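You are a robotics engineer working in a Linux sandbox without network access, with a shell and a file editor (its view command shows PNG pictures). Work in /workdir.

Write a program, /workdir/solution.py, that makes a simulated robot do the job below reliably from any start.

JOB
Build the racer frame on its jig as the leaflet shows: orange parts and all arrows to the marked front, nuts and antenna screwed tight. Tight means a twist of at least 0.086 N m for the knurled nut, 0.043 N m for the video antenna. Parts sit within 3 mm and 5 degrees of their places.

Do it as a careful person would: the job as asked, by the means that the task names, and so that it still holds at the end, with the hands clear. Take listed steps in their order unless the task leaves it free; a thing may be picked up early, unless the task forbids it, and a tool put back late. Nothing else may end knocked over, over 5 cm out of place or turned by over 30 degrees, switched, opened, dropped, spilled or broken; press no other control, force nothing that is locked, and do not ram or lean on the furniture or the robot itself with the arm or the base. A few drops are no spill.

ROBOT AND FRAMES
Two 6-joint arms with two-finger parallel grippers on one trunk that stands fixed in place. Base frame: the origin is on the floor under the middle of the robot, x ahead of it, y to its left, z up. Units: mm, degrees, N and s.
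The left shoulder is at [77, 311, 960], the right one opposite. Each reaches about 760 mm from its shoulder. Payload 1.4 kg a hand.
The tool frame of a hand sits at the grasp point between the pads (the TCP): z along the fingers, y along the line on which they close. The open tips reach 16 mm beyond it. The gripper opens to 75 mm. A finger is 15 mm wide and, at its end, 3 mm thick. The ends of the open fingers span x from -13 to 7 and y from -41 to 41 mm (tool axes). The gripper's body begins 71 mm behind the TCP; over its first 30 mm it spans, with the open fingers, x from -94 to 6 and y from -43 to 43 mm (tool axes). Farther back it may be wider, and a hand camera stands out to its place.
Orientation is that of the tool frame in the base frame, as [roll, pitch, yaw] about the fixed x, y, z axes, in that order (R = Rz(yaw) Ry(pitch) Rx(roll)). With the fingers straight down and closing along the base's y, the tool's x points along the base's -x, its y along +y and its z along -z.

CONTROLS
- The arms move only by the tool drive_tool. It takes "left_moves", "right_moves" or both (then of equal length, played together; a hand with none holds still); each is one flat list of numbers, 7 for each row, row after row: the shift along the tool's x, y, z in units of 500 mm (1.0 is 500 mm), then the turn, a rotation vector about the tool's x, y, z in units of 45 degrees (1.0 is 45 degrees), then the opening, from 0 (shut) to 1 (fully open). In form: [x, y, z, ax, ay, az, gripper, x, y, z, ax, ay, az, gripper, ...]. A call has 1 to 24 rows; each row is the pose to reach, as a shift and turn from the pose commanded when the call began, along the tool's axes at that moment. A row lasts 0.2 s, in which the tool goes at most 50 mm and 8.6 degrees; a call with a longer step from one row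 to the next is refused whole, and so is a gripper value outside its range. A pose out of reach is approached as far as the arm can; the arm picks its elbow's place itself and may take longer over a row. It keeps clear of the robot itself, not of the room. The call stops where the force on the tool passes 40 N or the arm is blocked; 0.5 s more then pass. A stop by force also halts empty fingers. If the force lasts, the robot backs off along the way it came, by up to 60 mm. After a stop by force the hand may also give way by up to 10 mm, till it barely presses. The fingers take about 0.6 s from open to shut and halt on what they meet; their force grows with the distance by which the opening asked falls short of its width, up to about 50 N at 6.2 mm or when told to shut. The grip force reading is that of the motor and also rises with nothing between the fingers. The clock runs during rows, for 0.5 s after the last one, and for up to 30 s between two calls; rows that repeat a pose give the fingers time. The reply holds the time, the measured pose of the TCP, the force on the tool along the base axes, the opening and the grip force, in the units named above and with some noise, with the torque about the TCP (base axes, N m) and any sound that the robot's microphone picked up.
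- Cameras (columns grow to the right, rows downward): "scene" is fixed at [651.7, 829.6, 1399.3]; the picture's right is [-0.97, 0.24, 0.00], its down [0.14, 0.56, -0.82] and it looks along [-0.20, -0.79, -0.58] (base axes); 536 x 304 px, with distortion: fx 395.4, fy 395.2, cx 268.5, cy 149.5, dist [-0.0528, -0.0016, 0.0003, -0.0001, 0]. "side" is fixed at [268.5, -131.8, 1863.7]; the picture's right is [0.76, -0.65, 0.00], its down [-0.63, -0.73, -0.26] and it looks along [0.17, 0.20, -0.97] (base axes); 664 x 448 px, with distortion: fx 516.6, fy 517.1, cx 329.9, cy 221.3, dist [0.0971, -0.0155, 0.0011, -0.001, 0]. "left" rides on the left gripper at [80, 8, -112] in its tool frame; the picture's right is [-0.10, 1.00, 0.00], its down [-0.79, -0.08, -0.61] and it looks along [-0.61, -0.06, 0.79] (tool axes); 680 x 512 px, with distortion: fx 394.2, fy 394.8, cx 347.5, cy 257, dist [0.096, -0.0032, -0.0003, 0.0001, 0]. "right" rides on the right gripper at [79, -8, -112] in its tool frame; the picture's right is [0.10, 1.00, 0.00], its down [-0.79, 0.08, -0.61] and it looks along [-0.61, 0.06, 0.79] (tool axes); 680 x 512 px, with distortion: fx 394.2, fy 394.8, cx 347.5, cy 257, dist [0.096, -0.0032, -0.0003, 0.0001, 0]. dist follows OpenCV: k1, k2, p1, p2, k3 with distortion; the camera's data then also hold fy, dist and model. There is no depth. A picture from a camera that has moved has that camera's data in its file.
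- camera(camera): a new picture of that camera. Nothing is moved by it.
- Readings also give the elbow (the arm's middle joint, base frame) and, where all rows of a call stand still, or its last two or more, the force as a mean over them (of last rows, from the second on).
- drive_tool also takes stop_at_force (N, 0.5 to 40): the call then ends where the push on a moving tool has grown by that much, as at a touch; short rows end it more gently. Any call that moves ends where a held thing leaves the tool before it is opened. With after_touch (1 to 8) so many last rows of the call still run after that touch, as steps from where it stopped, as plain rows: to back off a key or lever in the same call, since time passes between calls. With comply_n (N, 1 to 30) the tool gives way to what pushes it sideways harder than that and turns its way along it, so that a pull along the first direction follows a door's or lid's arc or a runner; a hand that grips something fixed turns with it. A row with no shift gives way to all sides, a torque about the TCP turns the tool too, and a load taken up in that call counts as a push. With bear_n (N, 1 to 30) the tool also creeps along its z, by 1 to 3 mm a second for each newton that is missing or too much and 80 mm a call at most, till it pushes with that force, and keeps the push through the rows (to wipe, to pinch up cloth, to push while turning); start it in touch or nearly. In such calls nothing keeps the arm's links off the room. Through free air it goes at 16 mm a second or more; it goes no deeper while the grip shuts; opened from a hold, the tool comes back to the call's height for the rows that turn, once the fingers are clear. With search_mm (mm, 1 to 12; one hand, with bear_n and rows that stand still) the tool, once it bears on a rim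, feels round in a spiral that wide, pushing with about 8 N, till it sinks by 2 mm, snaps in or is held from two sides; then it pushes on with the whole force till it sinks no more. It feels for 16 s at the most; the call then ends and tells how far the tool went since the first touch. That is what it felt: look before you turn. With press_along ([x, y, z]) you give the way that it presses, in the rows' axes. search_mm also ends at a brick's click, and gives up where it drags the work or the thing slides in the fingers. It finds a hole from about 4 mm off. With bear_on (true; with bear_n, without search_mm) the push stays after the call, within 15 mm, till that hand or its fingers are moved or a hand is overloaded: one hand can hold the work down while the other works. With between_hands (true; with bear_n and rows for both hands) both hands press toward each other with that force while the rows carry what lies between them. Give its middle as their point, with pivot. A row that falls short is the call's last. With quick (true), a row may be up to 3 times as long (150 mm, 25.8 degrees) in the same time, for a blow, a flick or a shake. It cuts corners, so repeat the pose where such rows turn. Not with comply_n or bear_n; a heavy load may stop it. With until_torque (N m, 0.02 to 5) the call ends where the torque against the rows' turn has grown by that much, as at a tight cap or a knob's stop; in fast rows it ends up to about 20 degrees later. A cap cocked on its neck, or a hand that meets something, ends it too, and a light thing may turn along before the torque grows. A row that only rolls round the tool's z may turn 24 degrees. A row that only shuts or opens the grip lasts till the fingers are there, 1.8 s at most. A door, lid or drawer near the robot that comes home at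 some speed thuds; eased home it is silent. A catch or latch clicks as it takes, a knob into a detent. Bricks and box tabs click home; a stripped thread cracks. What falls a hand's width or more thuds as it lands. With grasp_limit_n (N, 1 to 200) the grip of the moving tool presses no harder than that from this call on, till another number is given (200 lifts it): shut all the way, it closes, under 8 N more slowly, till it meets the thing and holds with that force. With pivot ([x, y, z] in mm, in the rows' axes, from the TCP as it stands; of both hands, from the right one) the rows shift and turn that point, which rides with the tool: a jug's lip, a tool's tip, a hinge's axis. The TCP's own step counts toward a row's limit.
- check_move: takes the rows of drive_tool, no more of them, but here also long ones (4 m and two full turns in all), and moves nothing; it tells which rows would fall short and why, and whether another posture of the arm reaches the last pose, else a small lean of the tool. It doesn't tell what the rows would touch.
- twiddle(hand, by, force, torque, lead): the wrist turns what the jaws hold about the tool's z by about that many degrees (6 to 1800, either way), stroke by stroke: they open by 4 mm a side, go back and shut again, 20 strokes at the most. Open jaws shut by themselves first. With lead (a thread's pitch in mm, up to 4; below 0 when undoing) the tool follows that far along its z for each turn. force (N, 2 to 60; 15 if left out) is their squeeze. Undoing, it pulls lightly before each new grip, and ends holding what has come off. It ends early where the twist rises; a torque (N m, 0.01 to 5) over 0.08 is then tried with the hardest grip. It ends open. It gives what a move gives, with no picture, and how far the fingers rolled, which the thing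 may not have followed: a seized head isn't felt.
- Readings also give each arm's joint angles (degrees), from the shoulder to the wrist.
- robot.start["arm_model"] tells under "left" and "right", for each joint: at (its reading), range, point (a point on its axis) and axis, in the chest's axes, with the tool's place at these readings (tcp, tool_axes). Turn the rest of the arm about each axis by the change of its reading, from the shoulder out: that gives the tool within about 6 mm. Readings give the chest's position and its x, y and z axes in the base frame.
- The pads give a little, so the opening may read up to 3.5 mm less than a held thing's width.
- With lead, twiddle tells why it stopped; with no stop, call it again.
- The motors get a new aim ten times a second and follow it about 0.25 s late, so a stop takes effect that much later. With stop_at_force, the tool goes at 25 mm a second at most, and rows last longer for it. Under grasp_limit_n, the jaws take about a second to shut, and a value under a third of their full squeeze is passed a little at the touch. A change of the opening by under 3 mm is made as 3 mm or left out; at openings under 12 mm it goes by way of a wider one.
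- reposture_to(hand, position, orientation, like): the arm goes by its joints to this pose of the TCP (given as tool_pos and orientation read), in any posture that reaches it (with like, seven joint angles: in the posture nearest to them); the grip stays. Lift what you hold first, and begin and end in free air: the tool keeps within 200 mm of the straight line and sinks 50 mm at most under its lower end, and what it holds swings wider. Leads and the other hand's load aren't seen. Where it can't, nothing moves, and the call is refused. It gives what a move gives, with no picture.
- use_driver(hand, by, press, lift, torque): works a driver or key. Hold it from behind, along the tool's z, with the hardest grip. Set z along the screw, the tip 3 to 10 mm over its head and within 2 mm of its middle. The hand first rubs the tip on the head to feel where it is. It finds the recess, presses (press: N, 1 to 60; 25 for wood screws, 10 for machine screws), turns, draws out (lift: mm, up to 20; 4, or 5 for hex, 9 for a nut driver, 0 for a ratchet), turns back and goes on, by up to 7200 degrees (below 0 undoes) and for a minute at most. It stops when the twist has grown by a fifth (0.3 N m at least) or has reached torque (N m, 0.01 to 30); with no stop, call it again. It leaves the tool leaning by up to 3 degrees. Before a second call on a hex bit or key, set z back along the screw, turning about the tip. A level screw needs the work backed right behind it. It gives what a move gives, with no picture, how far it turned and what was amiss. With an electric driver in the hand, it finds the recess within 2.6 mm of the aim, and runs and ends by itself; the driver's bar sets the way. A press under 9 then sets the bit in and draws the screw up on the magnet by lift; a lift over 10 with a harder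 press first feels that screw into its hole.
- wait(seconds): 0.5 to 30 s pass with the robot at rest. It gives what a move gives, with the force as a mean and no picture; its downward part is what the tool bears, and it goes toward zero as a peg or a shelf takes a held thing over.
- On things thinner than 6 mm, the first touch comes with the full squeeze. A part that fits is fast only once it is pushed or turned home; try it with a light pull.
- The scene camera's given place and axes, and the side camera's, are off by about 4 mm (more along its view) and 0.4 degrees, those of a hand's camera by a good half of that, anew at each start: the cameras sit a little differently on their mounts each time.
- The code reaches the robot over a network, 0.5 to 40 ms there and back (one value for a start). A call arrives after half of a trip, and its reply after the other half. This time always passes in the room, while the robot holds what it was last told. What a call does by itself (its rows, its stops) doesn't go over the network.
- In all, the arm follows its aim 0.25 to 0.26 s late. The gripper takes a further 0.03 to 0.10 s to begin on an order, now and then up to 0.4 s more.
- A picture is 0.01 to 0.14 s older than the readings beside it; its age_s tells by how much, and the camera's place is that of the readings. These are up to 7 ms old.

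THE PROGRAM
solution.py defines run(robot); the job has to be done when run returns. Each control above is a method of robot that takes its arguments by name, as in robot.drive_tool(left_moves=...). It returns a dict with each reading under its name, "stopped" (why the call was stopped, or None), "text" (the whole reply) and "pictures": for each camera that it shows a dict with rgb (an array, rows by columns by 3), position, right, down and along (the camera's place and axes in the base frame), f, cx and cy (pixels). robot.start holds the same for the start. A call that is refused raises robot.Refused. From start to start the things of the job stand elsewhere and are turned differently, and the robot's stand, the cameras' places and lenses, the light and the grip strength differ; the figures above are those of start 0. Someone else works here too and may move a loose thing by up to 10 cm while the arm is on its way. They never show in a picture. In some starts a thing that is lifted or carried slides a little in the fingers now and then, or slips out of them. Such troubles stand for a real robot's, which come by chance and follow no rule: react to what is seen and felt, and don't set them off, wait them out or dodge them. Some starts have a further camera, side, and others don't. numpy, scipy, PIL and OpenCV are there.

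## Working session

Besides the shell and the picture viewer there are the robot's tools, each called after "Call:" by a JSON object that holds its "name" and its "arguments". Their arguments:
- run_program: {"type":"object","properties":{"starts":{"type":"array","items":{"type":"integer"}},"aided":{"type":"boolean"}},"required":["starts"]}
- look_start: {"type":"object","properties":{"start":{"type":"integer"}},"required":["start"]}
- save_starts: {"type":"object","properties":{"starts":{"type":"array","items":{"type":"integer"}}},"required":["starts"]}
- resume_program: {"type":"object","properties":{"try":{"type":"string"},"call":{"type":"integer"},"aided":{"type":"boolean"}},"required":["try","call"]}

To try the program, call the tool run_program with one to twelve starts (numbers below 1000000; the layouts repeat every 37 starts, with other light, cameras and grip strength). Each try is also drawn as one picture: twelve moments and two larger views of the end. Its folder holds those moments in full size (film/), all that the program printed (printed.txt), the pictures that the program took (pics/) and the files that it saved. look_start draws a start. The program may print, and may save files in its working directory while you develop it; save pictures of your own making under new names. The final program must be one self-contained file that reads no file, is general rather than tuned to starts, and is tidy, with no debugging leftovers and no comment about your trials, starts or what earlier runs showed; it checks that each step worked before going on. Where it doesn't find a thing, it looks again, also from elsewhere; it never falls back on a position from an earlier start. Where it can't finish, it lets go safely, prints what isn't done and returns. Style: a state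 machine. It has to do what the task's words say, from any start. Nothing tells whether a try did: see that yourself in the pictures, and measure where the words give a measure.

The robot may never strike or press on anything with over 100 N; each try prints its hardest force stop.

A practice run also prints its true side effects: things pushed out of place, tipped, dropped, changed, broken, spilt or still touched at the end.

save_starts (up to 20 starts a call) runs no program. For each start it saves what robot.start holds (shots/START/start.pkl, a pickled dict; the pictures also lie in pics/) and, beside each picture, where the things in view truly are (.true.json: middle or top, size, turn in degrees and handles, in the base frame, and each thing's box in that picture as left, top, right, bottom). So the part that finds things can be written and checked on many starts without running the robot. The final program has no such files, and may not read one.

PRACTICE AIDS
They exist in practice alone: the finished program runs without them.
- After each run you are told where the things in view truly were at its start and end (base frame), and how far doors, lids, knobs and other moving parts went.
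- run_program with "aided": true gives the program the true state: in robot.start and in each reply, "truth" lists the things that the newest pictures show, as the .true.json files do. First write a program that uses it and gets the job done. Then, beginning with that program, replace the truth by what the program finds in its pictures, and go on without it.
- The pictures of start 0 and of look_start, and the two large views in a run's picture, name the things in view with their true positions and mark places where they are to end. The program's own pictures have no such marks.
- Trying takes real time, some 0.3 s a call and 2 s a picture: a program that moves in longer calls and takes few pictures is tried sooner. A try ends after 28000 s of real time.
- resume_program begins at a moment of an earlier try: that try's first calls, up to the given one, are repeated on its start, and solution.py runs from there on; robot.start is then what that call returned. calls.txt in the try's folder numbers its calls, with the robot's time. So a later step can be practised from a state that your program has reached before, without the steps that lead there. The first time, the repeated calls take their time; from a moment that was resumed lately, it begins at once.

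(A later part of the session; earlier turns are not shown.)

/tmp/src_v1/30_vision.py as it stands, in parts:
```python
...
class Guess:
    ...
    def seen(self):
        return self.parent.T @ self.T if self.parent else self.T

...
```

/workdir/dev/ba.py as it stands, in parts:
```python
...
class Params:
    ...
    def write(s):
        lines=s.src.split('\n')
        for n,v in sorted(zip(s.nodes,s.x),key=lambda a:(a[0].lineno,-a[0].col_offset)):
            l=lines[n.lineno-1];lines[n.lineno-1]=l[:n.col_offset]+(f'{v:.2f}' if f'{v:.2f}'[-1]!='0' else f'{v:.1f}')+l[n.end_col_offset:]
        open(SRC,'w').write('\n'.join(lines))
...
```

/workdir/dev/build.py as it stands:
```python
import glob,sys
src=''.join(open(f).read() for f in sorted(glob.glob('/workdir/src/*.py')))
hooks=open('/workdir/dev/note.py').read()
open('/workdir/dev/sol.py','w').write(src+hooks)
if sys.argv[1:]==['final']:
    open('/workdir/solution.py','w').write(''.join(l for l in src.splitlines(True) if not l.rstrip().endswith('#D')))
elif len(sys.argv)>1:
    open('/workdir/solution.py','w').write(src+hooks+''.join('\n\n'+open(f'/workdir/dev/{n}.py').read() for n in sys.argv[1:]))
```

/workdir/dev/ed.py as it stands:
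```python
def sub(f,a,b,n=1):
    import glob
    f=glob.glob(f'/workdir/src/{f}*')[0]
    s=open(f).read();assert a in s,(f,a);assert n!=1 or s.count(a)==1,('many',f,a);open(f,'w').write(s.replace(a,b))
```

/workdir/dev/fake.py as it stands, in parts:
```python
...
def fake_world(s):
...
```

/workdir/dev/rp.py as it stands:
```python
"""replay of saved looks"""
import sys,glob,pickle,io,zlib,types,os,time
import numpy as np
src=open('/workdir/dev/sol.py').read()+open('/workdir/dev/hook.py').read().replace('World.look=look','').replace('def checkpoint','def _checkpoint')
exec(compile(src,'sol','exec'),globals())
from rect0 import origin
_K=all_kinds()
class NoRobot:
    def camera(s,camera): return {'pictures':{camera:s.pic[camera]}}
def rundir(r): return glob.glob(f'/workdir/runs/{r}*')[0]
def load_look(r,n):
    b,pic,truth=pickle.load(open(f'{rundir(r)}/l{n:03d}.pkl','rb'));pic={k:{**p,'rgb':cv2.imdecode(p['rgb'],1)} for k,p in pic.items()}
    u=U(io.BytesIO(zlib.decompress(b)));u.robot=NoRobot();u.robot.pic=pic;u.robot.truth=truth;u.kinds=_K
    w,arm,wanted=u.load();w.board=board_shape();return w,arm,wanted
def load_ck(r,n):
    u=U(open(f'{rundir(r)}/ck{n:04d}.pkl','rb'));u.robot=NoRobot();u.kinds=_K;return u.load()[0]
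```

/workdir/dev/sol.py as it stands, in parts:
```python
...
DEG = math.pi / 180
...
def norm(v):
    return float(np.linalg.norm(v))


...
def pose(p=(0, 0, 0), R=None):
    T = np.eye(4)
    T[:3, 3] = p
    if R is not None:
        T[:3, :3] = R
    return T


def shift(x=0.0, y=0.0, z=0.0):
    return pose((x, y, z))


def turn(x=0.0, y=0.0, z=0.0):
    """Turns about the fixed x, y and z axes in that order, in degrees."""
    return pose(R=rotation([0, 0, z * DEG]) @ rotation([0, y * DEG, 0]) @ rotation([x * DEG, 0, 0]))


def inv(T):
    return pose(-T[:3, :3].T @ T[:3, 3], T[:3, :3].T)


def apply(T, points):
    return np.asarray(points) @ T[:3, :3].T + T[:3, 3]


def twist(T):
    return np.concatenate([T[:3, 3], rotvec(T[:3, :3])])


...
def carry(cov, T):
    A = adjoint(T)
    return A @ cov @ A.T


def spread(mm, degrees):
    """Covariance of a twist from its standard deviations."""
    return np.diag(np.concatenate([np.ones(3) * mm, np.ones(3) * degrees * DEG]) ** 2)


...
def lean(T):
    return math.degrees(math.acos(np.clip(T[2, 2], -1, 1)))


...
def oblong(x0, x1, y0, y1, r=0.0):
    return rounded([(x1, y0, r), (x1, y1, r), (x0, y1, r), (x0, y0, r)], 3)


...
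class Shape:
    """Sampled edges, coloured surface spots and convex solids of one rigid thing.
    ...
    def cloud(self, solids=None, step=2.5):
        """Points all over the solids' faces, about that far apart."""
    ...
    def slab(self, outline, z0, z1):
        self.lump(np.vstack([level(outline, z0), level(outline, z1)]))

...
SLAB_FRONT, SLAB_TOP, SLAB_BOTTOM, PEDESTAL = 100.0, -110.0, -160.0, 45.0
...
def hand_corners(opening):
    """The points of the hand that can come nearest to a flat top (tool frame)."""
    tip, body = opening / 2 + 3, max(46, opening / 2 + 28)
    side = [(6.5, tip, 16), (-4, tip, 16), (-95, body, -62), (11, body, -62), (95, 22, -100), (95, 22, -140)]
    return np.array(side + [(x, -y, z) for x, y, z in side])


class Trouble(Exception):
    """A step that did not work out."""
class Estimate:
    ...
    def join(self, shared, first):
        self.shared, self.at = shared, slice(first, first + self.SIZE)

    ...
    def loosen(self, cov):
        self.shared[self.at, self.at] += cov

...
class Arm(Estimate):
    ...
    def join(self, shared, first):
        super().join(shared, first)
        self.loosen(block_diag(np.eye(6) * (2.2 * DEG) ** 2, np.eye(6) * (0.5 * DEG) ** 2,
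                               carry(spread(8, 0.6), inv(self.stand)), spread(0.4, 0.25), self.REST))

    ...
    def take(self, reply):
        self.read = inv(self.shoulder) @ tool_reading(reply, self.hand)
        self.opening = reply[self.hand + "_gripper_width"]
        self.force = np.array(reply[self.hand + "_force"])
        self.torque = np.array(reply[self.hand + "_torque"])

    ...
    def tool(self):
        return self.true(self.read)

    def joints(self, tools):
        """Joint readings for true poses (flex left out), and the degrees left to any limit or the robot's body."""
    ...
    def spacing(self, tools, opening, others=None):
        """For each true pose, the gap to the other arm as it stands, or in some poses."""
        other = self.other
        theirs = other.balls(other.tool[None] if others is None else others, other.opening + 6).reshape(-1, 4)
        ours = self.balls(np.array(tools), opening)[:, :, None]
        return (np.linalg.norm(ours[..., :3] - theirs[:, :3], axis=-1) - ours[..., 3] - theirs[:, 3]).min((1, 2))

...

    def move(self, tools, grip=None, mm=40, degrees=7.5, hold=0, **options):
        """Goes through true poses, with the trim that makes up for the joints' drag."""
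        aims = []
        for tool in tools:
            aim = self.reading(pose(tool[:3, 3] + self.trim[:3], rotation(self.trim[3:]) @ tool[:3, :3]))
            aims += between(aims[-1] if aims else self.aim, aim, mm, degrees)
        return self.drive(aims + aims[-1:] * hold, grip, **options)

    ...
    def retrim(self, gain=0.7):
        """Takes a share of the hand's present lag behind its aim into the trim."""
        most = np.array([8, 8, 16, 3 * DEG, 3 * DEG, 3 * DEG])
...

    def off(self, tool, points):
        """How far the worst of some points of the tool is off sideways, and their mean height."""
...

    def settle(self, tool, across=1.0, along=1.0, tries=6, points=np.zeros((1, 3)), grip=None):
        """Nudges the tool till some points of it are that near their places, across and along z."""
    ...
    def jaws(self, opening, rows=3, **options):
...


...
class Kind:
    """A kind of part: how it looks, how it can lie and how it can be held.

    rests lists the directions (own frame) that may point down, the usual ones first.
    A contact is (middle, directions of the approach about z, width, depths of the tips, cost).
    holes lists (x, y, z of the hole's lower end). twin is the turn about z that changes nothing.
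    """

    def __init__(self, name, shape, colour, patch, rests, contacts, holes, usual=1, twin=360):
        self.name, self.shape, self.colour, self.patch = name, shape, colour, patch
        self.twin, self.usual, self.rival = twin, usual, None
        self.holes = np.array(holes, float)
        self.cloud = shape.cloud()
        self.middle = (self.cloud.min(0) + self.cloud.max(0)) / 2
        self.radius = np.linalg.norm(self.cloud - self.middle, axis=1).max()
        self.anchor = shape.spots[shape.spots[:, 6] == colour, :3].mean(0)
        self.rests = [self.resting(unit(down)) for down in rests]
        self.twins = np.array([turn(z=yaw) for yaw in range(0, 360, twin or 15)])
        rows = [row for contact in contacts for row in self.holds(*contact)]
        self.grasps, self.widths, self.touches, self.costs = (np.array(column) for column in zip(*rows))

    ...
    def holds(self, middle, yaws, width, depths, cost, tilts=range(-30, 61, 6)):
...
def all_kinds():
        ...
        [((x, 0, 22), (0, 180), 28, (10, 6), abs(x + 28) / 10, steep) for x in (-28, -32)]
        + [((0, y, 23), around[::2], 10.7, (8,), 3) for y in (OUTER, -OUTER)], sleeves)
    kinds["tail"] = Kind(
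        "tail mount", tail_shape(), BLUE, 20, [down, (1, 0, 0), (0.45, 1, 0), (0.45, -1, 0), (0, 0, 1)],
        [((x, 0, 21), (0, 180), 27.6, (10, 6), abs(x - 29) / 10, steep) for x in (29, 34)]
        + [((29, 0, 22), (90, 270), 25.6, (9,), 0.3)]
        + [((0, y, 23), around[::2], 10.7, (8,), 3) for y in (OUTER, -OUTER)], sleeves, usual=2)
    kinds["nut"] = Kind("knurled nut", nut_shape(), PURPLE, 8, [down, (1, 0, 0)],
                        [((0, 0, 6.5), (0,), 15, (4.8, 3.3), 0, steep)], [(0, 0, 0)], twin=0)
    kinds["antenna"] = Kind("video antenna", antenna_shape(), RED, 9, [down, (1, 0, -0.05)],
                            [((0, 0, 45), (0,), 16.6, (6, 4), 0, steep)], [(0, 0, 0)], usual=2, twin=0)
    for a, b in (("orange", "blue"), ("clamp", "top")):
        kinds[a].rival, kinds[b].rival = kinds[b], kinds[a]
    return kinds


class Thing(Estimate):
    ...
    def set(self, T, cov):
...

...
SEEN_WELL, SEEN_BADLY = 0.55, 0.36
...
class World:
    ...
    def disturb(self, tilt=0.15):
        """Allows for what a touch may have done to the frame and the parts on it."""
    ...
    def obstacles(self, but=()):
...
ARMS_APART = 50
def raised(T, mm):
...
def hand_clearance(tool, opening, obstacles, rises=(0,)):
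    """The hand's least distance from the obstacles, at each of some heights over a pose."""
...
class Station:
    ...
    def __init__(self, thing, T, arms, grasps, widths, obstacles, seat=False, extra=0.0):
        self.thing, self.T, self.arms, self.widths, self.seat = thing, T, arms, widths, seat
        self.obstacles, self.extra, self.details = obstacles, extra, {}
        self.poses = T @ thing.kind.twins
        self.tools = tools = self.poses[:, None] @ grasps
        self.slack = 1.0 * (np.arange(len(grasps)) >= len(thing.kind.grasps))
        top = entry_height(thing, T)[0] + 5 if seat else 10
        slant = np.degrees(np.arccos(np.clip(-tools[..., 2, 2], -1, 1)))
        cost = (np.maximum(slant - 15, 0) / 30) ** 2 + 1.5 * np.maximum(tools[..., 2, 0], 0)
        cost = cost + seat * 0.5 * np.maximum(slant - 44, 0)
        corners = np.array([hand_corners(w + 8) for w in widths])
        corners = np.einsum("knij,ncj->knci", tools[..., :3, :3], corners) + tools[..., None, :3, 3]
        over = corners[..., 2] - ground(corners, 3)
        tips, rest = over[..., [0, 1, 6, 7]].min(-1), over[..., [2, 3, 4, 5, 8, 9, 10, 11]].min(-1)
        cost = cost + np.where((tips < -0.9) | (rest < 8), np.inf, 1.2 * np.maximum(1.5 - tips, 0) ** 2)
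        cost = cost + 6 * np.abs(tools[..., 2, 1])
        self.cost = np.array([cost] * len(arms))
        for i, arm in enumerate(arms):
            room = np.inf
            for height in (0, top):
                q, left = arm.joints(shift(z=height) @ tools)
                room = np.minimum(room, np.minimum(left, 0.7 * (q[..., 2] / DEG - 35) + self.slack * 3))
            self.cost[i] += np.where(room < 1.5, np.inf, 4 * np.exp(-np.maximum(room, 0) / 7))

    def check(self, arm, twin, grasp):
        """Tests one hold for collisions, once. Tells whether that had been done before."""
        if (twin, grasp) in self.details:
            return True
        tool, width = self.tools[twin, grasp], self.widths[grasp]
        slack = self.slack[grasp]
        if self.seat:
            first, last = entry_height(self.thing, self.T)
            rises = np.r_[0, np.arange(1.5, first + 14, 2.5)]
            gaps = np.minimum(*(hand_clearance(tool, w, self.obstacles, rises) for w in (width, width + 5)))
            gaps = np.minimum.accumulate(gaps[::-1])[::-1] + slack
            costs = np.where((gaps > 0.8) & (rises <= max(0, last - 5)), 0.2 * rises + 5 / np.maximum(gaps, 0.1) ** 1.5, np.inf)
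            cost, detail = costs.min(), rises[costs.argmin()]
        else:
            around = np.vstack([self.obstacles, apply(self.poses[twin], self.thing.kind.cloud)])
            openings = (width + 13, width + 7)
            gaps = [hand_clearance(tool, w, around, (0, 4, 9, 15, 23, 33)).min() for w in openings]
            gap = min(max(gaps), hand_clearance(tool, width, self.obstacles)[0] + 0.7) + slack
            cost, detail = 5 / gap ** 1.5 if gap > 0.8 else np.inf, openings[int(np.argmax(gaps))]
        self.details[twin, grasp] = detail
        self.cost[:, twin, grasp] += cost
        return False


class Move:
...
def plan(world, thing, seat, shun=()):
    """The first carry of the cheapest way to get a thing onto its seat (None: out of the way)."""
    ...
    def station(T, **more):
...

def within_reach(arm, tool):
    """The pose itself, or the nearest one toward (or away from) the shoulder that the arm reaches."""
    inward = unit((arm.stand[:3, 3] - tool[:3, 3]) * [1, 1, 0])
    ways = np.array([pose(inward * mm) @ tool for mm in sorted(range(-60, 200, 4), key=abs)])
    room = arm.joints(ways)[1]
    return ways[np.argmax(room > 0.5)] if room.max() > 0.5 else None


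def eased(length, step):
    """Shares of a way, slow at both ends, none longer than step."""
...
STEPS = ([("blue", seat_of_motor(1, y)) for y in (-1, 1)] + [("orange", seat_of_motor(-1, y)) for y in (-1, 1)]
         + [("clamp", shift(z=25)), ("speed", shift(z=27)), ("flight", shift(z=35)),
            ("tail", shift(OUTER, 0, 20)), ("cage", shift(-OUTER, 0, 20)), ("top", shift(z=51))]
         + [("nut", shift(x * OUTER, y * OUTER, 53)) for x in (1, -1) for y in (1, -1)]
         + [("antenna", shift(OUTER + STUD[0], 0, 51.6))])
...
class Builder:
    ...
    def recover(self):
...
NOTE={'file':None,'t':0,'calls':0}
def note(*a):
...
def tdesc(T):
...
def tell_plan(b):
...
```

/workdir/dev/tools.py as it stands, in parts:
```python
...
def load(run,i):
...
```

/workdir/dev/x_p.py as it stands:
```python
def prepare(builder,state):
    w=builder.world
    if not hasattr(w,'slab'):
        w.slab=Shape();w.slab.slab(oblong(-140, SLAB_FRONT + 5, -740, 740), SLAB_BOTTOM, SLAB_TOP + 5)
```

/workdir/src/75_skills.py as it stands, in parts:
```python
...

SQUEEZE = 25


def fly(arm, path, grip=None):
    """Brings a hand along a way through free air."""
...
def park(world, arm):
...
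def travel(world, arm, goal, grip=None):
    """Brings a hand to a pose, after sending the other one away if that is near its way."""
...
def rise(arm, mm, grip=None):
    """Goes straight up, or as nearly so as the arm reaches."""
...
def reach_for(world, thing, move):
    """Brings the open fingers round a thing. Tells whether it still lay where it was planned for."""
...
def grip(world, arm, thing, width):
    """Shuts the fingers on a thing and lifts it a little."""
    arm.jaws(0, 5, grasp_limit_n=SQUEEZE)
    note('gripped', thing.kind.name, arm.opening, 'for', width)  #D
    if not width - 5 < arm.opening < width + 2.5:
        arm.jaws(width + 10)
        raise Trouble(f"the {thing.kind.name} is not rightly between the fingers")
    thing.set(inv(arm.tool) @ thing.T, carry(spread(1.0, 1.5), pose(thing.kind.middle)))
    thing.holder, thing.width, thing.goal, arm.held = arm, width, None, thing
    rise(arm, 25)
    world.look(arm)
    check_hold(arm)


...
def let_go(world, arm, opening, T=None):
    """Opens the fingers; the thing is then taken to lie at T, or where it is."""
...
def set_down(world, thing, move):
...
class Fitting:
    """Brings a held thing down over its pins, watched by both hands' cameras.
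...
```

```bash
cd /workdir; for r in 018 019 020 021; do d=$(ls -d runs/$r*); echo $d; ls -l --time-style=full-iso -rt $d | awk '{print $7,$9}' | sed -n '2,3p;$p' | cut -c1-8,19-; ls -l --time-style=full-iso -rt $d/pics | awk '{print $7,$9}' | sed -n '2p;$p'| cut -c1-8,19-; done; ls -l --time-style=full-iso dev/x_nut.py dev/x_nut2.py dev/x_p.py| awk '{print $7,$9}'; grep STATE runs/014_start21/log.txt | tail -22 | cut -c1-60 | awk 'NR%3==0'; tail -3 runs/021*/calls.txt; top -bn1 | head -12
```

```text
runs/018_start21
00:00:00 film.png
00:00:00 calls.txt
00:24:44 film
00:00:00 480_left.png
00:00:00 376_left.json
runs/019_start21
00:00:00 film.png
00:00:00 calls.txt
00:38:10 film
00:00:00 547_right.png
00:00:00 481_left.json
runs/020_start21
00:00:00 film.png
00:00:00 calls.txt
00:52:59 film
00:00:00 565_left.png
00:00:00 549_right.json
runs/021_start21
00:00:00 film.png
00:00:00 calls.txt
01:10:34 film
00:00:00 647_left.png
00:00:00 550_right.json
00:25:53.961355610 dev/x_nut.py
00:53:32.769281115 dev/x_nut2.py
00:18:20.097375993 dev/x_p.py
[165 196] STATE mount wall 326 cpu 41
[216 252] STATE choose wall 416 cpu 54
[241 275] STATE fetch wall 458 cpu 60
[253 294] STATE choose wall 478 cpu 65
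[271 311] STATE search wall 513 cpu 70
[275 317] STATE choose wall 518 cpu 71
[288 335] STATE mount wall 534 cpu 73
590 907.5 s drive_tool
591 907.5 s camera
592 908.7 s drive_tool
top - 01:11:36 up  3:58,  0 users,  load average: 0.00, 0.00, 0.00
Tasks: 80 total, 1 running, 79 sleep, 0 d-sleep, 0 stopped, 0 zombie
%Cpu(s):  0.0 us,  2.3 sy,  0.0 ni, 93.0 id,  2.3 wa,  0.0 hi,  0.0 si,  2.3 st 
MiB Mem :   3984.7 total,   3708.7 free,    322.3 used,    155.4 buff/cache     
MiB Swap:      0.0 total,      0.0 free,      0.0 used.   3662.5 avail Mem 

  PID USER      PR  NI    VIRT    RES    SHR S  %CPU  %MEM     TIME+ COMMAND
    1 root      10 -10   66288  13448   9928 S   0.0   0.3   0:58.49 process_a+
    2 root      20   0       0      0      0 S   0.0   0.0   0:00.00 kthreadd
    3 root      20   0       0      0      0 S   0.0   0.0   0:00.00 pool_work+
    4 root       0 -20       0      0      0 I   0.0   0.0   0:00.00 kworker/R+
    5 root       0 -20       0      0      0 I   0.0   0.0   0:00.00 kworker/R+
```

```bash
cd /workdir; cat > dev/x_nut2.py <<'E'
def run(robot):
    def tr(tag,r,pic=True):
        t=[t for t in robot.camera(camera='left')['truth'] if t['name'] in('knurled nut','top plate') and t['centre'][2]>790] if pic else []
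        ex=[l for l in r['text'].split('\n') if l and not l.startswith(('left_','right_','chest','left joints allow','right joints allow','truth'))]
        print(tag,[(x['centre'][2],x['yaw']) for x in t],'F',r['left_force'],'T',r['left_torque'],r['left_gripper_width'],r['left_gripper_force'],'j6',r['left_joint angles'][6],ex,flush=True)
    row=lambda a,w,z=0:[0,0,z/500,0,0,a/45,w/75]
    r=robot.start;print(r['left_joint angles'])
    for i in range(9):
        m=row(0,24)+sum([row(-a,24) for a in np.linspace(0,160,8)[1:]],[])+row(-160,13.5)+sum([row(-a,13.5,.3) for a in np.linspace(160,0,9)[1:]],[])
        r=robot.drive_tool(left_moves=m);tr(i,r)
    for f in (4,6,8,11,14,18,24,32,45):
        for k in range(2):
            r=robot.drive_tool(left_moves=row(0,24)+row(-15,24)+row(-30,24))
            r=robot.drive_tool(left_moves=row(0,0)*4+[v for a in (5,10,15,20,25,30) for v in row(a,0)],grasp_limit_n=f)
            tr(f,r)
    robot.drive_tool(left_moves=row(0,24)*2)
E
python3 dev/build.py x_nut2
```

```text
(no output)
```

Call:
{"name": "resume_program", "arguments": {"try": "019_start21", "call": 498, "aided": true}}

```text
start 21: the program ran to its end; ended at 774 s after 73 calls; force stops 0; side effects: none; picture: runs/022_start21/film.png
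truly, at the start (base frame, mm): orange motor arm middle [312.0, 262.0, 769.0], turned -90.0 degrees; orange motor arm middle [440.0, 262.0, 769.0], turned -90.0 degrees; blue motor arm middle [376.0, 262.0, 769.0], turned -90.0 degrees; blue motor arm middle [504.0, 262.0, 769.0], turned -90.0 degrees; arm clamp middle [493.0, -138.0, 750.0], turned -90.0 degrees; speed controller middle [403.0, -138.0, 752.0], turned 0.0 degrees; flight controller middle [403.0, -214.0, 752.0], turned -90.0 degrees; camera cage middle [271.0, -149.0, 756.0], turned 9.0 degrees; tail mount middle [262.0, -308.0, 760.0], turned -83.0 degrees; top plate middle [493.0, -242.0, 751.0], turned -90.0 degrees; knurled nut middle [291.0, 114.0, 746.0], turned 94.0 degrees; knurled nut middle [293.0, 52.0, 746.0], turned -90.0 degrees; knurled nut middle [309.0, 21.0, 746.0], turned -117.0 degrees; knurled nut middle [304.0, -45.0, 746.0], turned 51.0 degrees; video antenna middle [420.0, -257.0, 749.0], turned 152.0 degrees; bottom plate middle [438.0, 25.0, 781.0], turned -90.0 degrees
truly, at the end (base frame, mm): orange motor arm middle [387.0, -26.0, 781.0], turned -137.0 degrees; orange motor arm middle [387.0, 76.0, 781.0], turned 135.0 degrees; blue motor arm middle [490.0, -26.0, 781.0], turned -45.0 degrees; blue motor arm middle [490.0, 76.0, 781.0], turned 45.0 degrees; arm clamp middle [438.0, 25.0, 767.0], turned -90.0 degrees; speed controller middle [439.0, 25.0, 772.0], turned -90.0 degrees; flight controller middle [439.0, 25.0, 780.0], turned -90.0 degrees; camera cage middle [391.0, 25.0, 777.0], turned -90.0 degrees; tail mount middle [485.0, 25.0, 781.0], turned -90.0 degrees; top plate middle [439.0, 24.0, 794.0], turned -90.0 degrees; knurled nut middle [410.0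, 53.0, 799.0], turned 79.0 degrees; knurled nut middle [293.0, 52.0, 746.0], turned -90.0 degrees; knurled nut middle [309.0, 21.0, 746.0], turned -117.0 degrees; knurled nut middle [304.0, -45.0, 746.0], turned 51.0 degrees; video antenna middle [421.0, -254.0, 749.0], turned 72.0 degrees; bottom plate middle [438.0, 25.0, 781.0], turned -90.0 degrees
0.0), (800.0, 167.0)] F [0.4, 0.2, 0.2] T [-0.03, 0.01, 0.0] 24.0 0.1 j6 117.6 ['t: 683.7', 'left hand out of reach, approached as far as the arm can: row 2 (row 2: joint 6 at its end (1 is at the shoulder); short by 1.0 mm and 23.0 degrees)']
8 [(794.0, -90.0), (800.0, 167.0)] F [0.7, -0.8, -0.2] T [0.01, -0.01, -0.01] 24.0 0.0 j6 117.6 ['t: 684.7', 'left hand out of reach, approached as far as the arm can: row 2 (row 2: joint 6 at its end (1 is at the shoulder); short by 1.0 mm and 23.0 degrees)']
4 [(794.0, -90.0), (800.0, 136.0)] F [0.3, -0.8, 0.0] T [0.03, 0.02, 0.01] 14.4 6.3 j6 87.4 ['t: 689.0']
4 [(794.0, -90.0), (800.0, 141.0)] F [2.4, -0.2, -0.5] T [-0.02, -0.01, 0.02] 0.0 20.2 j6 87.1 ['t: 693.7', 'stopped in row 10 (left hand): the held thing left the tool; the commanded pose is now the measured one']
6 [(794.0, -90.0), (800.0, 141.0)] F [-0.7, 1.5, 0.1] T [0.0, 0.01, 0.02] 0.0 6.9 j6 87.2 ['t: 698.9']
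6 [(794.0, -90.0), (800.0, 131.0)] F [-1.4, 0.9, 1.1] T [0.06, 0.01, 0.02] 0.0 8.7 j6 87.3 ['t: 704.0']
8 [(794.0, -90.0), (800.0, 126.0)] F [-1.7, 0.9, 0.4] T [-0.01, 0.0, 0.01] 0.0 8.5 j6 87.0 ['t: 709.2']
8 [(794.0, -90.0), (800.0, 123.0)] F [-0.6, -0.2, 0.1] T [0.01, 0.01, 0.03] 0.0 8.0 j6 87.3 ['t: 714.4']
11 [(794.0, -90.0), (799.0, 111.0)] F [-0.9, 0.9, 0.2] T [0.0, -0.06, 0.02] 0.0 41.9 j6 87.3 ['t: 719.8']
11 [(794.0, -90.0), (800.0, 112.0)] F [-0.8, 1.3, 0.0] T [0.0, 0.02, 0.04] 0.4 0.3 j6 87.3 ['t: 724.7']
14 [(794.0, -90.0), (799.0, 96.0)] F [-1.2, 0.9, 0.3] T [0.03, 0.0, 0.01] 0.0 41.7 j6 87.4 ['t: 730.0']
14 [(794.0, -90.0), (799.0, 85.0)] F [-1.4, -0.1, 0.4] T [-0.02, 0.0, 0.01] 0.4 0.0 j6 87.0 ['t: 735.1']
18 [(794.0, -90.0), (799.0, 80.0)] F [-1.0, 2.0, 0.3] T [0.02, 0.03, 0.0] 0.0 0.1 j6 87.4 ['t: 740.0']
18 [(794.0, -90.0), (799.0, 79.0)] F [0.9, 0.5, -0.1] T [0.03, 0.01, 0.04] 0.4 0.1 j6 87.2 ['t: 745.1']
24 [(794.0, -90.0), (799.0, 80.0)] F [-0.6, 1.2, 0.7] T [0.02, 0.03, -0.01] 0.0 38.9 j6 87.4 ['t: 750.0']
24 [(794.0, -90.0), (799.0, 80.0)] F [0.0, 0.0, -0.4] T [0.02, -0.01, 0.02] 0.0 41.4 j6 87.6 ['t: 754.9']
32 [(794.0, -90.0), (799.0, 80.0)] F [-1.5, 1.2, -0.5] T [0.01, -0.01, 0.0] 0.0 5.1 j6 86.9 ['t: 759.5']
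32 [(794.0, -90.0), (799.0, 79.0)] F [-1.8, 0.7, 0.9] T [0.01, -0.04, 0.01] 0.0 0.1 j6 87.3 ['t: 764.2']
45 [(794.0, -90.0), (799.0, 79.0)] F [1.3, 0.3, 0.2] T [0.09, 0.05, 0.02] 0.0 33.9 j6 87.1 ['t: 768.5']
45 [(794.0, -90.0), (799.0, 79.0)] F [-0.8, 0.4, 0.6] T [-0.02, -0.06, 0.02] 0.0 41.7 j6 87.2 ['t: 772.8']
```

```bash
cd /workdir; cat > dev/t33.py <<'E'
import sys;sys.path.insert(0,'dev')
from fake import *
import json
org=json.load(open('dev/origins.json'));seen={}
for s,o in enumerate(org): seen.setdefault(tuple(o[:2]),[]).append(s)
print(seen)
for o,ss in seen.items():
    w=fake_world(ss[0])
    for t in w.things: t.T=None
    used=[]
    for key,seat in STEPS:
        t=[t for t in w.things if t.kind is w.kinds[key] and t.T is None][0];t.T=t.goal=seat;used.append(t)
    line=''
    ant=used[-1]
    for t in used[-5:]:
        ob=w.obstacles(but=[t,ant]);k=t.kind;best=[]
        for tilt in range(0,80,6):
            G=next(k.holds(k.touches[0],(0,),k.widths[0],(2.6 if t is not ant else 5,),0,(tilt,)))[0]
            tools=np.array([t.T@turn(z=y)@G for y in range(-180,180,5)])
            for a in w.arms:
                q,room=a.joints(tools);ok=(room>2)&(q[:,2]/DEG>35)
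                for i in np.flatnonzero(ok): ok[i]=hand_clearance(tools[i],k.widths[0]+8,ob)[0]>1.5 and apply(tools[i],hand_corners(25))[:,2].min()>8
                run=0;m=0
                for i,v in enumerate(ok):
                    run=run+1 if v else 0
                    if run>m: m,e=run,i
                if m: best.append((5*m-5,-tilt,a.hand[0],5*e-180))
        b=max(best);line+=f' | {b[0]}@t{-b[1]}{b[2]}..{b[3]}'
    print(o,line,flush=True)
E
python3 dev/t33.py
```

```text
{(588.0, 25.0): [0, 7, 11, 20], (488.0, -75.0): [1, 15, 19, 30, 32], (588.0, -75.0): [2], (538.0, 25.0): [3, 28, 33], (488.0, 25.0): [4, 12], (538.0, -75.0): [5, 13, 25], (538.0, -125.0): [6], (538.0, -25.0): [8, 14, 18, 22, 36], (588.0, -25.0): [9], (588.0, -125.0): [10, 26], (438.0, -25.0): [16], (488.0, -125.0): [17], (438.0, 25.0): [21, 24, 27], (488.0, -25.0): [23, 29, 35], (538.0, 75.0): [31], (438.0, -75.0): [34]}
(588.0, 25.0)  | 115@t54l..35 | 105@t60r..80 | 140@t48l..45 | 135@t72r..100 | 100@t66l..25
(488.0, -75.0)  | 165@t24r..110 | 235@t6r..140 | 235@t6r..150 | 240@t0r..145 | 150@t48r..100
(588.0, -75.0)  | 100@t48r..75 | 120@t48r..80 | 140@t60r..95 | 150@t42r..95 | 110@t66r..75
(538.0, 25.0)  | 135@t48l..40 | 125@t54r..95 | 230@t12l..85 | 150@t42r..110 | 125@t66l..35
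(488.0, 25.0)  | 170@t18l..55 | 145@t36r..105 | 235@t0l..85 | 225@t12r..150 | 140@t60l..40
(538.0, -75.0)  | 135@t48r..95 | 145@t36r..95 | 200@t12r..130 | 235@t6r..140 | 135@t66r..90
(538.0, -125.0)  | 145@t42r..95 | 160@t36r..95 | 230@t6r..140 | 235@t6r..135 | 135@t54r..85
(538.0, -25.0)  | 125@t54l..30 | 135@t48r..95 | 150@t48l..40 | 230@t12r..145 | 125@t66r..90
(588.0, -25.0)  | 105@t60l..25 | 115@t54r..80 | 135@t72l..35 | 140@t48r..95 | 100@t66r..75
(588.0, -125.0)  | 120@t48r..80 | 130@t48r..80 | 145@t30r..95 | 165@t24r..100 | 120@t66r..75
(438.0, -25.0)  | 230@t12l..80 | 235@t6r..150 | 240@t0r..160 | 240@t0r..155 | 155@t24r..110
(488.0, -125.0)  | 230@t12r..140 | 235@t6r..135 | 235@t0r..145 | 240@t0r..140 | 160@t30r..100
(438.0, 25.0)  | 235@t6l..85 | 230@t12r..150 | 240@t0l..85 | 240@t0r..160 | 155@t24l..45
(488.0, -25.0)  | 145@t36l..40 | 170@t18r..115 | 225@t12r..150 | 235@t0r..150 | 140@t60r..100
(538.0, 75.0)  | 145@t42l..50 | 135@t48l..40 | 235@t6l..95 | 195@t12l..70 | 135@t66l..45
(438.0, -75.0)  | 235@t6r..150 | 240@t0r..145 | 240@t0r..155 | 240@t0r..150 | 225@t12r..140
```

```bash
cd /workdir; grep -n "film" runs/019*/log.txt | awk '{printf "%s ",$NF}'; cat > dev/t34.py <<'E'
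import sys;sys.path.insert(0,'dev')
from rp import *
import glob
for f in sorted(glob.glob(rundir('019')+'/l*.pkl'))[:12]:
    n=int(f[-7:-4]);w,arms,wanted=load_look('019',n)
    for a in w.arms:
        if a.held: print(n,'in hand',a.held.T[:3,3],'axis',a.held.T[:3,2]*57,'tool z',a.tool[:3,2]*57,'sd',np.sqrt(np.diag(a.held.cov))*[1,1,1,57,57,57],[t['tilt'] for t in w.robot.truth if t['name']=='knurled nut'])
E
python3 dev/t34.py
```

```text
197 198 199 200 201 202 203 204 205 206 207 208 209 210 211 212 213 214 215 216 217 218 219 220 221 222 223 224 225 226 227 228 200 in hand [-0.57  0.3  17.22] axis [  0.23   0.02 -57.  ] tool z [ -0.34   0.21 -57.  ] sd [1.01 1.01 1.   1.49 1.49 1.49] [0, 0, 0, 0]
201 in hand [-0.83  0.06 17.16] axis [  0.03   0.11 -57.  ] tool z [  0.37  -0.13 -57.  ] sd [0.24 0.56 0.82 1.34 1.33 1.49] [7, 0, 0, 0]
203 in hand [-0.47  0.08 17.27] axis [  0.05   0.1  -57.  ] tool z [  0.03  -0.17 -57.  ] sd [0.21 0.37 0.48 1.3  1.3  1.49] [6, 0, 0, 0]
205 in hand [-0.3   0.12 17.16] axis [  0.21  -0.1  -57.  ] tool z [  0.    -0.24 -57.  ] sd [0.21 0.31 0.39 1.26 1.27 1.48] [6, 0, 0, 0]
207 in hand [-0.19  0.11 17.11] axis [  0.37  -0.25 -57.  ] tool z [ -0.19  -0.43 -57.  ] sd [0.21 0.29 0.35 1.25 1.24 1.49] [6, 0, 0, 0]
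209 in hand [-0.12  0.11 17.01] axis [  0.45  -0.35 -57.  ] tool z [ -0.02  -0.56 -57.  ] sd [0.21 0.27 0.33 1.23 1.23 1.48] [6, 0, 0, 0]
211 in hand [-0.18  0.07 17.17] axis [  0.75  -0.49 -56.99] tool z [ -0.15  -1.27 -56.99] sd [0.2  0.26 0.32 1.19 1.17 1.48] [5, 0, 0, 0]
213 in hand [-0.24  0.09 17.2 ] axis [  1.15  -0.49 -56.99] tool z [ -0.21  -1.21 -56.99] sd [0.2  0.25 0.32 1.13 1.12 1.48] [5, 0, 0, 0]
215 in hand [-0.28  0.07 17.21] axis [  1.45  -0.57 -56.98] tool z [ -0.39  -1.47 -56.98] sd [0.2  0.25 0.32 1.1  1.08 1.48] [5, 0, 0, 0]
```

```bash
cd /workdir; python3 - <<'E'
import sys;sys.path.insert(0,'dev')
from ed import sub
sub('40','''    def move(self, tools, grip=None, mm=40, degrees=7.5, hold=0, **options):
        """Goes through true poses, with the trim that makes up for the joints' drag."""
        aims = []
''','''    def move(self, tools, grip=None, mm=40, degrees=7.5, wait=0, hold=0, **options):
        """Goes through true poses, with the trim that makes up for the joints' drag."""
        aims = [self.aim] * wait
''')
sub('40','''        self.opening = reply[self.hand + "_gripper_width"]
''','''        self.opening = reply[self.hand + "_gripper_width"]
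        self.squeeze = reply[self.hand + "_gripper_force"]  #D
''')
sub('50','''    def __init__(self, name, shape, colour, patch, rests, contacts, holes, usual=1, twin=360):
        self.name, self.shape, self.colour, self.patch = name, shape, colour, patch
        self.twin, self.usual, self.rival = twin, usual, None
''','''    def __init__(self, name, shape, colour, patch, rests, contacts, holes, usual=1, twin=360, thread=None):
        self.name, self.shape, self.colour, self.patch = name, shape, colour, patch
        self.twin, self.usual, self.thread, self.rival = twin, usual, thread, None
''')
sub('50','''    holes lists (x, y, z of the hole's lower end). twin is the turn about z that changes nothing.
''','''    holes lists (x, y, z of the hole's lower end). twin is the turn about z that changes nothing.
    thread is (its length, the depth of the tips while turning, the squeeze that makes it tight).
''')
sub('50','''[(0, 0, 0)], twin=0)''','''[(0, 0, 0)], twin=0, thread=(4.3, 2.6, 16))''')
sub('50','''usual=2, twin=0)''','''usual=2, twin=0, thread=(3.5, 5, 9))''')
sub('70','''        self.cost = np.array([cost] * len(arms))
''','''        self.cost = np.array([cost] * len(arms))
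        self.release = thing.kind.thread[0] if thing.kind.thread else 0.0
''')
sub('70','''            self.cost[i] += np.where(room < 1.5, np.inf, 4 * np.exp(-np.maximum(room, 0) / 7))
''','''            self.cost[i] += np.where(room < 1.5, np.inf, 4 * np.exp(-np.maximum(room, 0) / 7))
            if seat and thing.kind.thread:
                self.cost[i] += sum(0.8 * np.roll(room < 1.5, k, 0) for k in range(1, 7))
''')
sub('70','''            rises = np.r_[0, np.arange(1.5, first + 14, 2.5)]
''','''            rises = self.release + np.r_[0, np.arange(1.5, first + 14, 2.5)]
''')
sub('70','''(rises <= max(0, last - 5)), 0.2 * rises + 5''','''(rises <= max(self.release, last - 5)), 0.2 * rises + 5''')
sub('70','''def within_reach(arm, tool):''','''def sweeps(arm, axis, grasp, opening, obstacles):
    """The runs of yaws, each clockwise, through which a hand can swing about an upright axis."""
    yaws = np.arange(180, -181, -5)
    tools = np.array([axis @ turn(z=yaw) @ grasp for yaw in yaws])
    q, room = arm.joints(tools)
    free = (room > 2.5) & (q[:, 2] > 37 * DEG)
    for i in np.flatnonzero(free):
        free[i] = (hand_clearance(tools[i], opening, obstacles)[0] > 1.2
                   and apply(tools[i], hand_corners(opening))[:, 2].min() > 10)
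    return [run for run in np.split(yaws[free], np.flatnonzero(np.diff(yaws[free]) < -5) + 1) if len(run)]


def best_sweep(world, thing, opening):
    """The arm, grasp and yaws that turn a seated thing the farthest with the least lean."""
    kind, options = thing.kind, []
    axis, obstacles = world.frame.T @ thing.goal, world.obstacles(but=[thing])
    obstacles = obstacles[np.linalg.norm(obstacles[:, :2] - axis[:2, 3], axis=1) < 260]
    for tilt in range(0, 67, 6):
        for grasp, *_ in kind.holds(kind.touches[0], (0,), kind.widths[0], kind.thread[1:2], 0, (tilt,)):
            for arm in world.arms:
                options += [(min(np.ptp(run), 200) - 0.7 * tilt, arm, grasp, run[0], run[-1])
                            for run in sweeps(arm, axis, grasp, opening, obstacles) if np.ptp(run) >= 30]
    if not options:
        raise Trouble(f"there is no room to turn the {kind.name}")
    return max(options, key=lambda option: option[0])[1:]


def within_reach(arm, tool):''')
sub('75','''    thing.set(inv(arm.tool) @ thing.T, carry(spread(1.0, 1.5), pose(thing.kind.middle)))
''','''    T = inv(arm.tool) @ thing.T
    thing.set(T, carry(spread(1.0, 1.5), pose(thing.kind.middle)) + carry(spread(0, np.array([0, 3, 0])), inv(T) @ shift(z=12)))
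''')
s=open('src/75_skills.py').read()
s+='''

def start_thread(world, arm, axis):
    """Gives the held thing its first turn, so that it has caught its thread when it is let go."""
    thing = arm.held
    grasp = inv(axis) @ arm.tool
    end = min((run[-1] for run in sweeps(arm, axis, grasp, thing.width + 5, world.obstacles()) if run[0] >= -10 > run[-1]), default=0)
    note('first turn', end)  #D
    arm.move([axis @ shift(z=PITCH * end * t / 360) @ turn(z=end * t) @ grasp for t in eased(abs(end), 7)])


class Screwing:
    """Turns a nut or the antenna down its thread, stroke by stroke.

    The far threads are out of an upright hand's reach, so the fingers may lean, and a stroke
    swings the whole hand about the thread's axis. The squeeze bounds the twist: on a tight
    thing the pads slip.
    """

    def __init__(self, world, thing):
        self.world, self.thing, self.width = world, thing, thing.kind.widths[0]
        self.opening = self.width + 9
        self.arm, self.grasp, self.first, self.last = best_sweep(world, thing, self.opening)
        self.axis = world.frame.T @ thing.goal
        note('NOTE sweep', self.arm.hand, tdesc(self.tool_at(self.first)), self.first, self.last)  #D

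    def height(self):
        """How far the thing stands over its seat."""
        return (inv(self.world.frame.T @ self.thing.goal) @ self.thing.T)[2, 3]

    def tool_at(self, yaw, lift=0.0):
        return self.axis @ shift(z=max(0, self.height()) + lift) @ turn(z=yaw) @ self.grasp

    def arc(self, start, end, step, lift=0.0):
        return [self.tool_at(start + (end - start) * t, lift) for t in eased(abs(end - start), step)]

    def look(self):
        world = self.world
        world.disturb(0.4)
        fits = world.look(self.arm, wanted=self.thing)
        if lean(world.frame.T) < 1:
            self.axis = pose((world.frame.T @ self.thing.goal)[:3, 3])
        note('NOTE height', self.height(), twist(inv(self.axis) @ self.thing.T) * [1, 1, 1, 57, 57, 57], 'frame', twist(world.frame.T) * [1, 1, 1, 57, 57, 57], getattr(fits.get(self.thing), 'share', 0))  #D
        return self.thing in fits and fits[self.thing].share > SEEN_BADLY

    def approach(self):
        world, arm = self.world, self.arm
        lift = self.thing.kind.cloud[:, 2].max() - self.thing.kind.touches[0][2] + self.thing.kind.thread[1] + 8
        way = [self.tool_at(yaw, lift) for yaw in np.linspace(self.last, self.first, 9)]
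        if arm.spacing(way, self.opening).min() < 2 * ARMS_APART:
            park(world, arm.other)
        travel(world, arm, way[0], self.opening)
        self.look()
        fly(arm, self.arc(self.last, self.first, 7, lift))
        self.look()
        arm.settle(self.tool_at(self.first, lift), 1.5, 2, 3, self.contact())
        arm.settle(self.tool_at(self.first), 1.2, 1.0, 4, self.contact())

    def contact(self):
        return apply(inv(self.grasp), self.thing.kind.touches[:1])

    def stroke(self, squeeze):
        """Shuts the fingers, turns, opens them and swings back."""
        arm, thing = self.arm, self.thing
        fast = dict(mm=100, degrees=24, wait=1, quick=True)
        turned = arm.move(self.arc(self.first, self.last, 16), 0, grasp_limit_n=squeeze, **fast)
        note('  stroke', squeeze, 'open', arm.opening, arm.squeeze, 'T', arm.torque, 'F', arm.force, arm.off(self.tool_at(self.last), self.contact()))  #D
        if not turned or abs(arm.opening - self.width + 1) > 4:
            arm.jaws(self.opening)
            raise Trouble(f"the fingers lost the {thing.kind.name}")
        sunk = min(max(0, self.height()), PITCH * (self.first - self.last) / 360)
        thing.T = thing.T @ shift(z=-sunk)
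        thing.loosen(spread(np.array([0.02, 0.02, 0.2]), np.array([0.3, 0.3, 12])))
        if not arm.move(self.arc(self.last, self.first, 22), self.opening, **fast):
            raise Trouble("the hand ran into something")
        sideways, height = arm.off(self.tool_at(self.first), self.contact())
        arm.retrim(0.4)
        if sideways > 2.5 or abs(height) > 2:
            arm.settle(self.tool_at(self.first), 1.5, 1.2, 3, self.contact())
'''
s=s.replace('SQUEEZE = 25\n','SQUEEZE = 25\nPITCH = 0.7\n')
open('src/75_skills.py','w').write(s)
E
cat > dev/x_nut.py <<'E'
def tr(w,tag,name):
    ts=[t for t in w.robot.truth or [] if t['name'] in(name,'top plate','orange motor arm','blue motor arm') and t['centre'][2]>775]
    note('NOTE',tag,' '.join(f"{t['name'][:3]} {t['centre'] if t['name']==name else ''} y{t['yaw']:.0f} t{t['tilt']}" for t in ts))
def prepare(builder,state):
    w=builder.world
    w.slab=Shape();w.slab.slab(oblong(-140, SLAB_FRONT + 5, -740, 740), SLAB_BOTTOM, SLAB_TOP + 5)
    for a in w.arms: a.take(w.robot.start)
    for key,seat in (('nut',shift(28,-28,53)),STEPS[-1]):
        k=w.kinds[key];thing=min([t for t in w.things if t.kind is k and t.lying and t.goal is None],key=lambda t:t.T[1,3]);builder.thing=thing
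        for n in range(12):
            builder.move=m=plan(w,thing,w.frame.T@seat);tell_plan(builder)
            try:
                if thing.lying:
                    if reach_for(w,thing,m): grip(w,m.arm,thing,k.widths[m.grasp])
                elif m.station.seat: break
                else: set_down(w,thing,m)
            except Trouble as e: note('TROUBLE',e);builder.recover()
            tr(w,'carry',k.name)
        arm=m.arm;seat=inv(w.frame.T)@m.place
        f=Fitting(w,thing,seat);f.run(m.detail);tr(w,'in',k.name)
        start_thread(w,arm,w.frame.T@seat);let_go(w,arm,thing.width+9,w.frame.T@raised(seat,m.detail));thing.goal=pose(seat[:3,3])
        w.look(arm,wanted=thing);tr(w,'let go',k.name);rise(arm,22)
        if key=='nut':
            _h=Kind.holds;Kind.holds=lambda s,*a:_h(s,*a) if a[-1][0]>=48 else []
        s=Screwing(w,thing)
        if key=='nut': Kind.holds=_h
        s.approach();tot=0;at=0
        while at<3 and tot<3200:
            for _ in range(2): s.stroke(6);tot+=s.first-s.last
            s.look();tr(w,tot,k.name);at+=s.height()<.3
        for sq in (4,6,9,12,16,22,30,45):
            s.stroke(sq);s.look();tr(w,f'sq{sq}',k.name)
        rise(s.arm,30)
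    raise KeyboardInterrupt
E
python3 dev/build.py hook x_nut; echo '{"max_wall":9000,"resume":"/workdir/runs/018_start21/ck0437.pkl"}' > dev/cfg.json
cat > dev/t35.py <<'E'
import sys;sys.path.insert(0,'dev')
from rp import *
b=load_ck('018',437);w=b.world;NOTE['print']=1
for key,seat in (('nut',shift(28,-28,53)),STEPS[-1]):
    k=w.kinds[key];th=[t for t in w.things if t.kind is k and t.lying and t.goal is None][0];b.thing=th
    for n in range(5):
        t0=time.time();b.move=m=plan(w,th,seat);tell_plan(b);th.T=m.place;print(time.time()-t0)
        if m.station.seat: break
    th.goal=seat;t0=time.time();s=Screwing(w,th);print(time.time()-t0,len(s.arc(s.first,s.last,16)),s.contact())
E
python3 dev/t35.py
```

```text
PLAN knurled nut cost 1.8 left G[-2.9  0.  18.8] y-93t23 open 28 > y-15t24 seat rel 4.3
3.647707462310791
NOTE sweep left y75t12 75 -155
2.0853569507598877 21 [[ 3.81  0.   13.81]]
PLAN video antenna cost 17.4 right G[-12.    0.   48.6] y-26t-2 open 29.6 > y-75t-3 @-127,-224
3.7570743560791016
PLAN video antenna cost 5.9 right G[-7.6  0.  54.2] y-75t-39 open 29.6 > y60t48 seat rel 3.5
0.08988475799560547
NOTE sweep left y45t30 45 -110
0.7501461505889893 15 [[ 2.34  0.   12.34]]
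```

Call:
{"name": "resume_program", "arguments": {"try": "018_start21", "call": 437, "aided": true}}

```text
start 21: the program ran to its end; ended at 860 s after 178 calls; force stops 0; side effects: none; picture: runs/023_start21/film.png
truly, at the start (base frame, mm): orange motor arm middle [312.0, 262.0, 769.0], turned -90.0 degrees; orange motor arm middle [440.0, 262.0, 769.0], turned -90.0 degrees; blue motor arm middle [376.0, 262.0, 769.0], turned -90.0 degrees; blue motor arm middle [504.0, 262.0, 769.0], turned -90.0 degrees; arm clamp middle [493.0, -138.0, 750.0], turned -90.0 degrees; speed controller middle [403.0, -138.0, 752.0], turned 0.0 degrees; flight controller middle [403.0, -214.0, 752.0], turned -90.0 degrees; camera cage middle [271.0, -149.0, 756.0], turned 9.0 degrees; tail mount middle [262.0, -308.0, 760.0], turned -83.0 degrees; top plate middle [493.0, -242.0, 751.0], turned -90.0 degrees; knurled nut middle [291.0, 114.0, 746.0], turned 94.0 degrees; knurled nut middle [293.0, 52.0, 746.0], turned -90.0 degrees; knurled nut middle [309.0, 21.0, 746.0], turned -117.0 degrees; knurled nut middle [304.0, -45.0, 746.0], turned 51.0 degrees; video antenna middle [420.0, -257.0, 749.0], turned 152.0 degrees; bottom plate middle [438.0, 25.0, 781.0], turned -90.0 degrees
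truly, at the end (base frame, mm): orange motor arm middle [386.0, 76.0, 781.0], turned 135.0 degrees; blue motor arm middle [489.0, -26.0, 781.0], turned -46.0 degrees; blue motor arm middle [489.0, 76.0, 781.0], turned 45.0 degrees; arm clamp middle [438.0, 25.0, 767.0], turned -90.0 degrees; speed controller middle [438.0, 25.0, 772.0], turned -90.0 degrees; flight controller middle [438.0, 25.0, 780.0], turned -90.0 degrees; tail mount middle [484.0, 25.0, 781.0], turned -90.0 degrees; top plate middle [438.0, 25.0, 794.0], turned -91.0 degrees; knurled nut middle [291.0, 114.0, 746.0], turned 94.0 degrees; knurled nut middle [293.0, 52.0, 746.0], turned -90.0 degrees; knurled nut middle [466.0, -3.0, 799.0], turned 37.0 degrees; video antenna middle [499.0, 25.0, 823.0], turned 120.0 degrees; bottom plate middle [438.0, 25.0, 781.0], turned -90.0 degrees; frame building board middle [408.0, 25.0, 745.0], turned -90.0 degrees; frame leaflet middle [679.0, 25.0, 863.0], turned -89.0 degrees; scrap tray middle [638.0, 340.0, 742.0], turned -90.0 degrees
", line 2480, in run
    if 'prepare' in globals(): state=prepare(builder,state) or state
                                     ~~~~~~~^^^^^^^^^^^^^^^
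  File "solution.py", line 2532, in prepare
    s.approach();tot=0;at=0
    ~~~~~~~~~~^^
  File "solution.py", line 2247, in approach
    park(world, arm.other)
    ~~~~^^^^^^^^^^^^^^^^^^
  File "solution.py", line 1998, in park
    fly(arm, route(world, arm, rest))
    ~~~^^^^^^^^^^^^^^^^^^^^^^^^^^^^^^
  File "solution.py", line 1990, in fly
    raise Trouble("the hand was stopped on its way")
<run_path>.Trouble: the hand was stopped on its way

steps left 5
```

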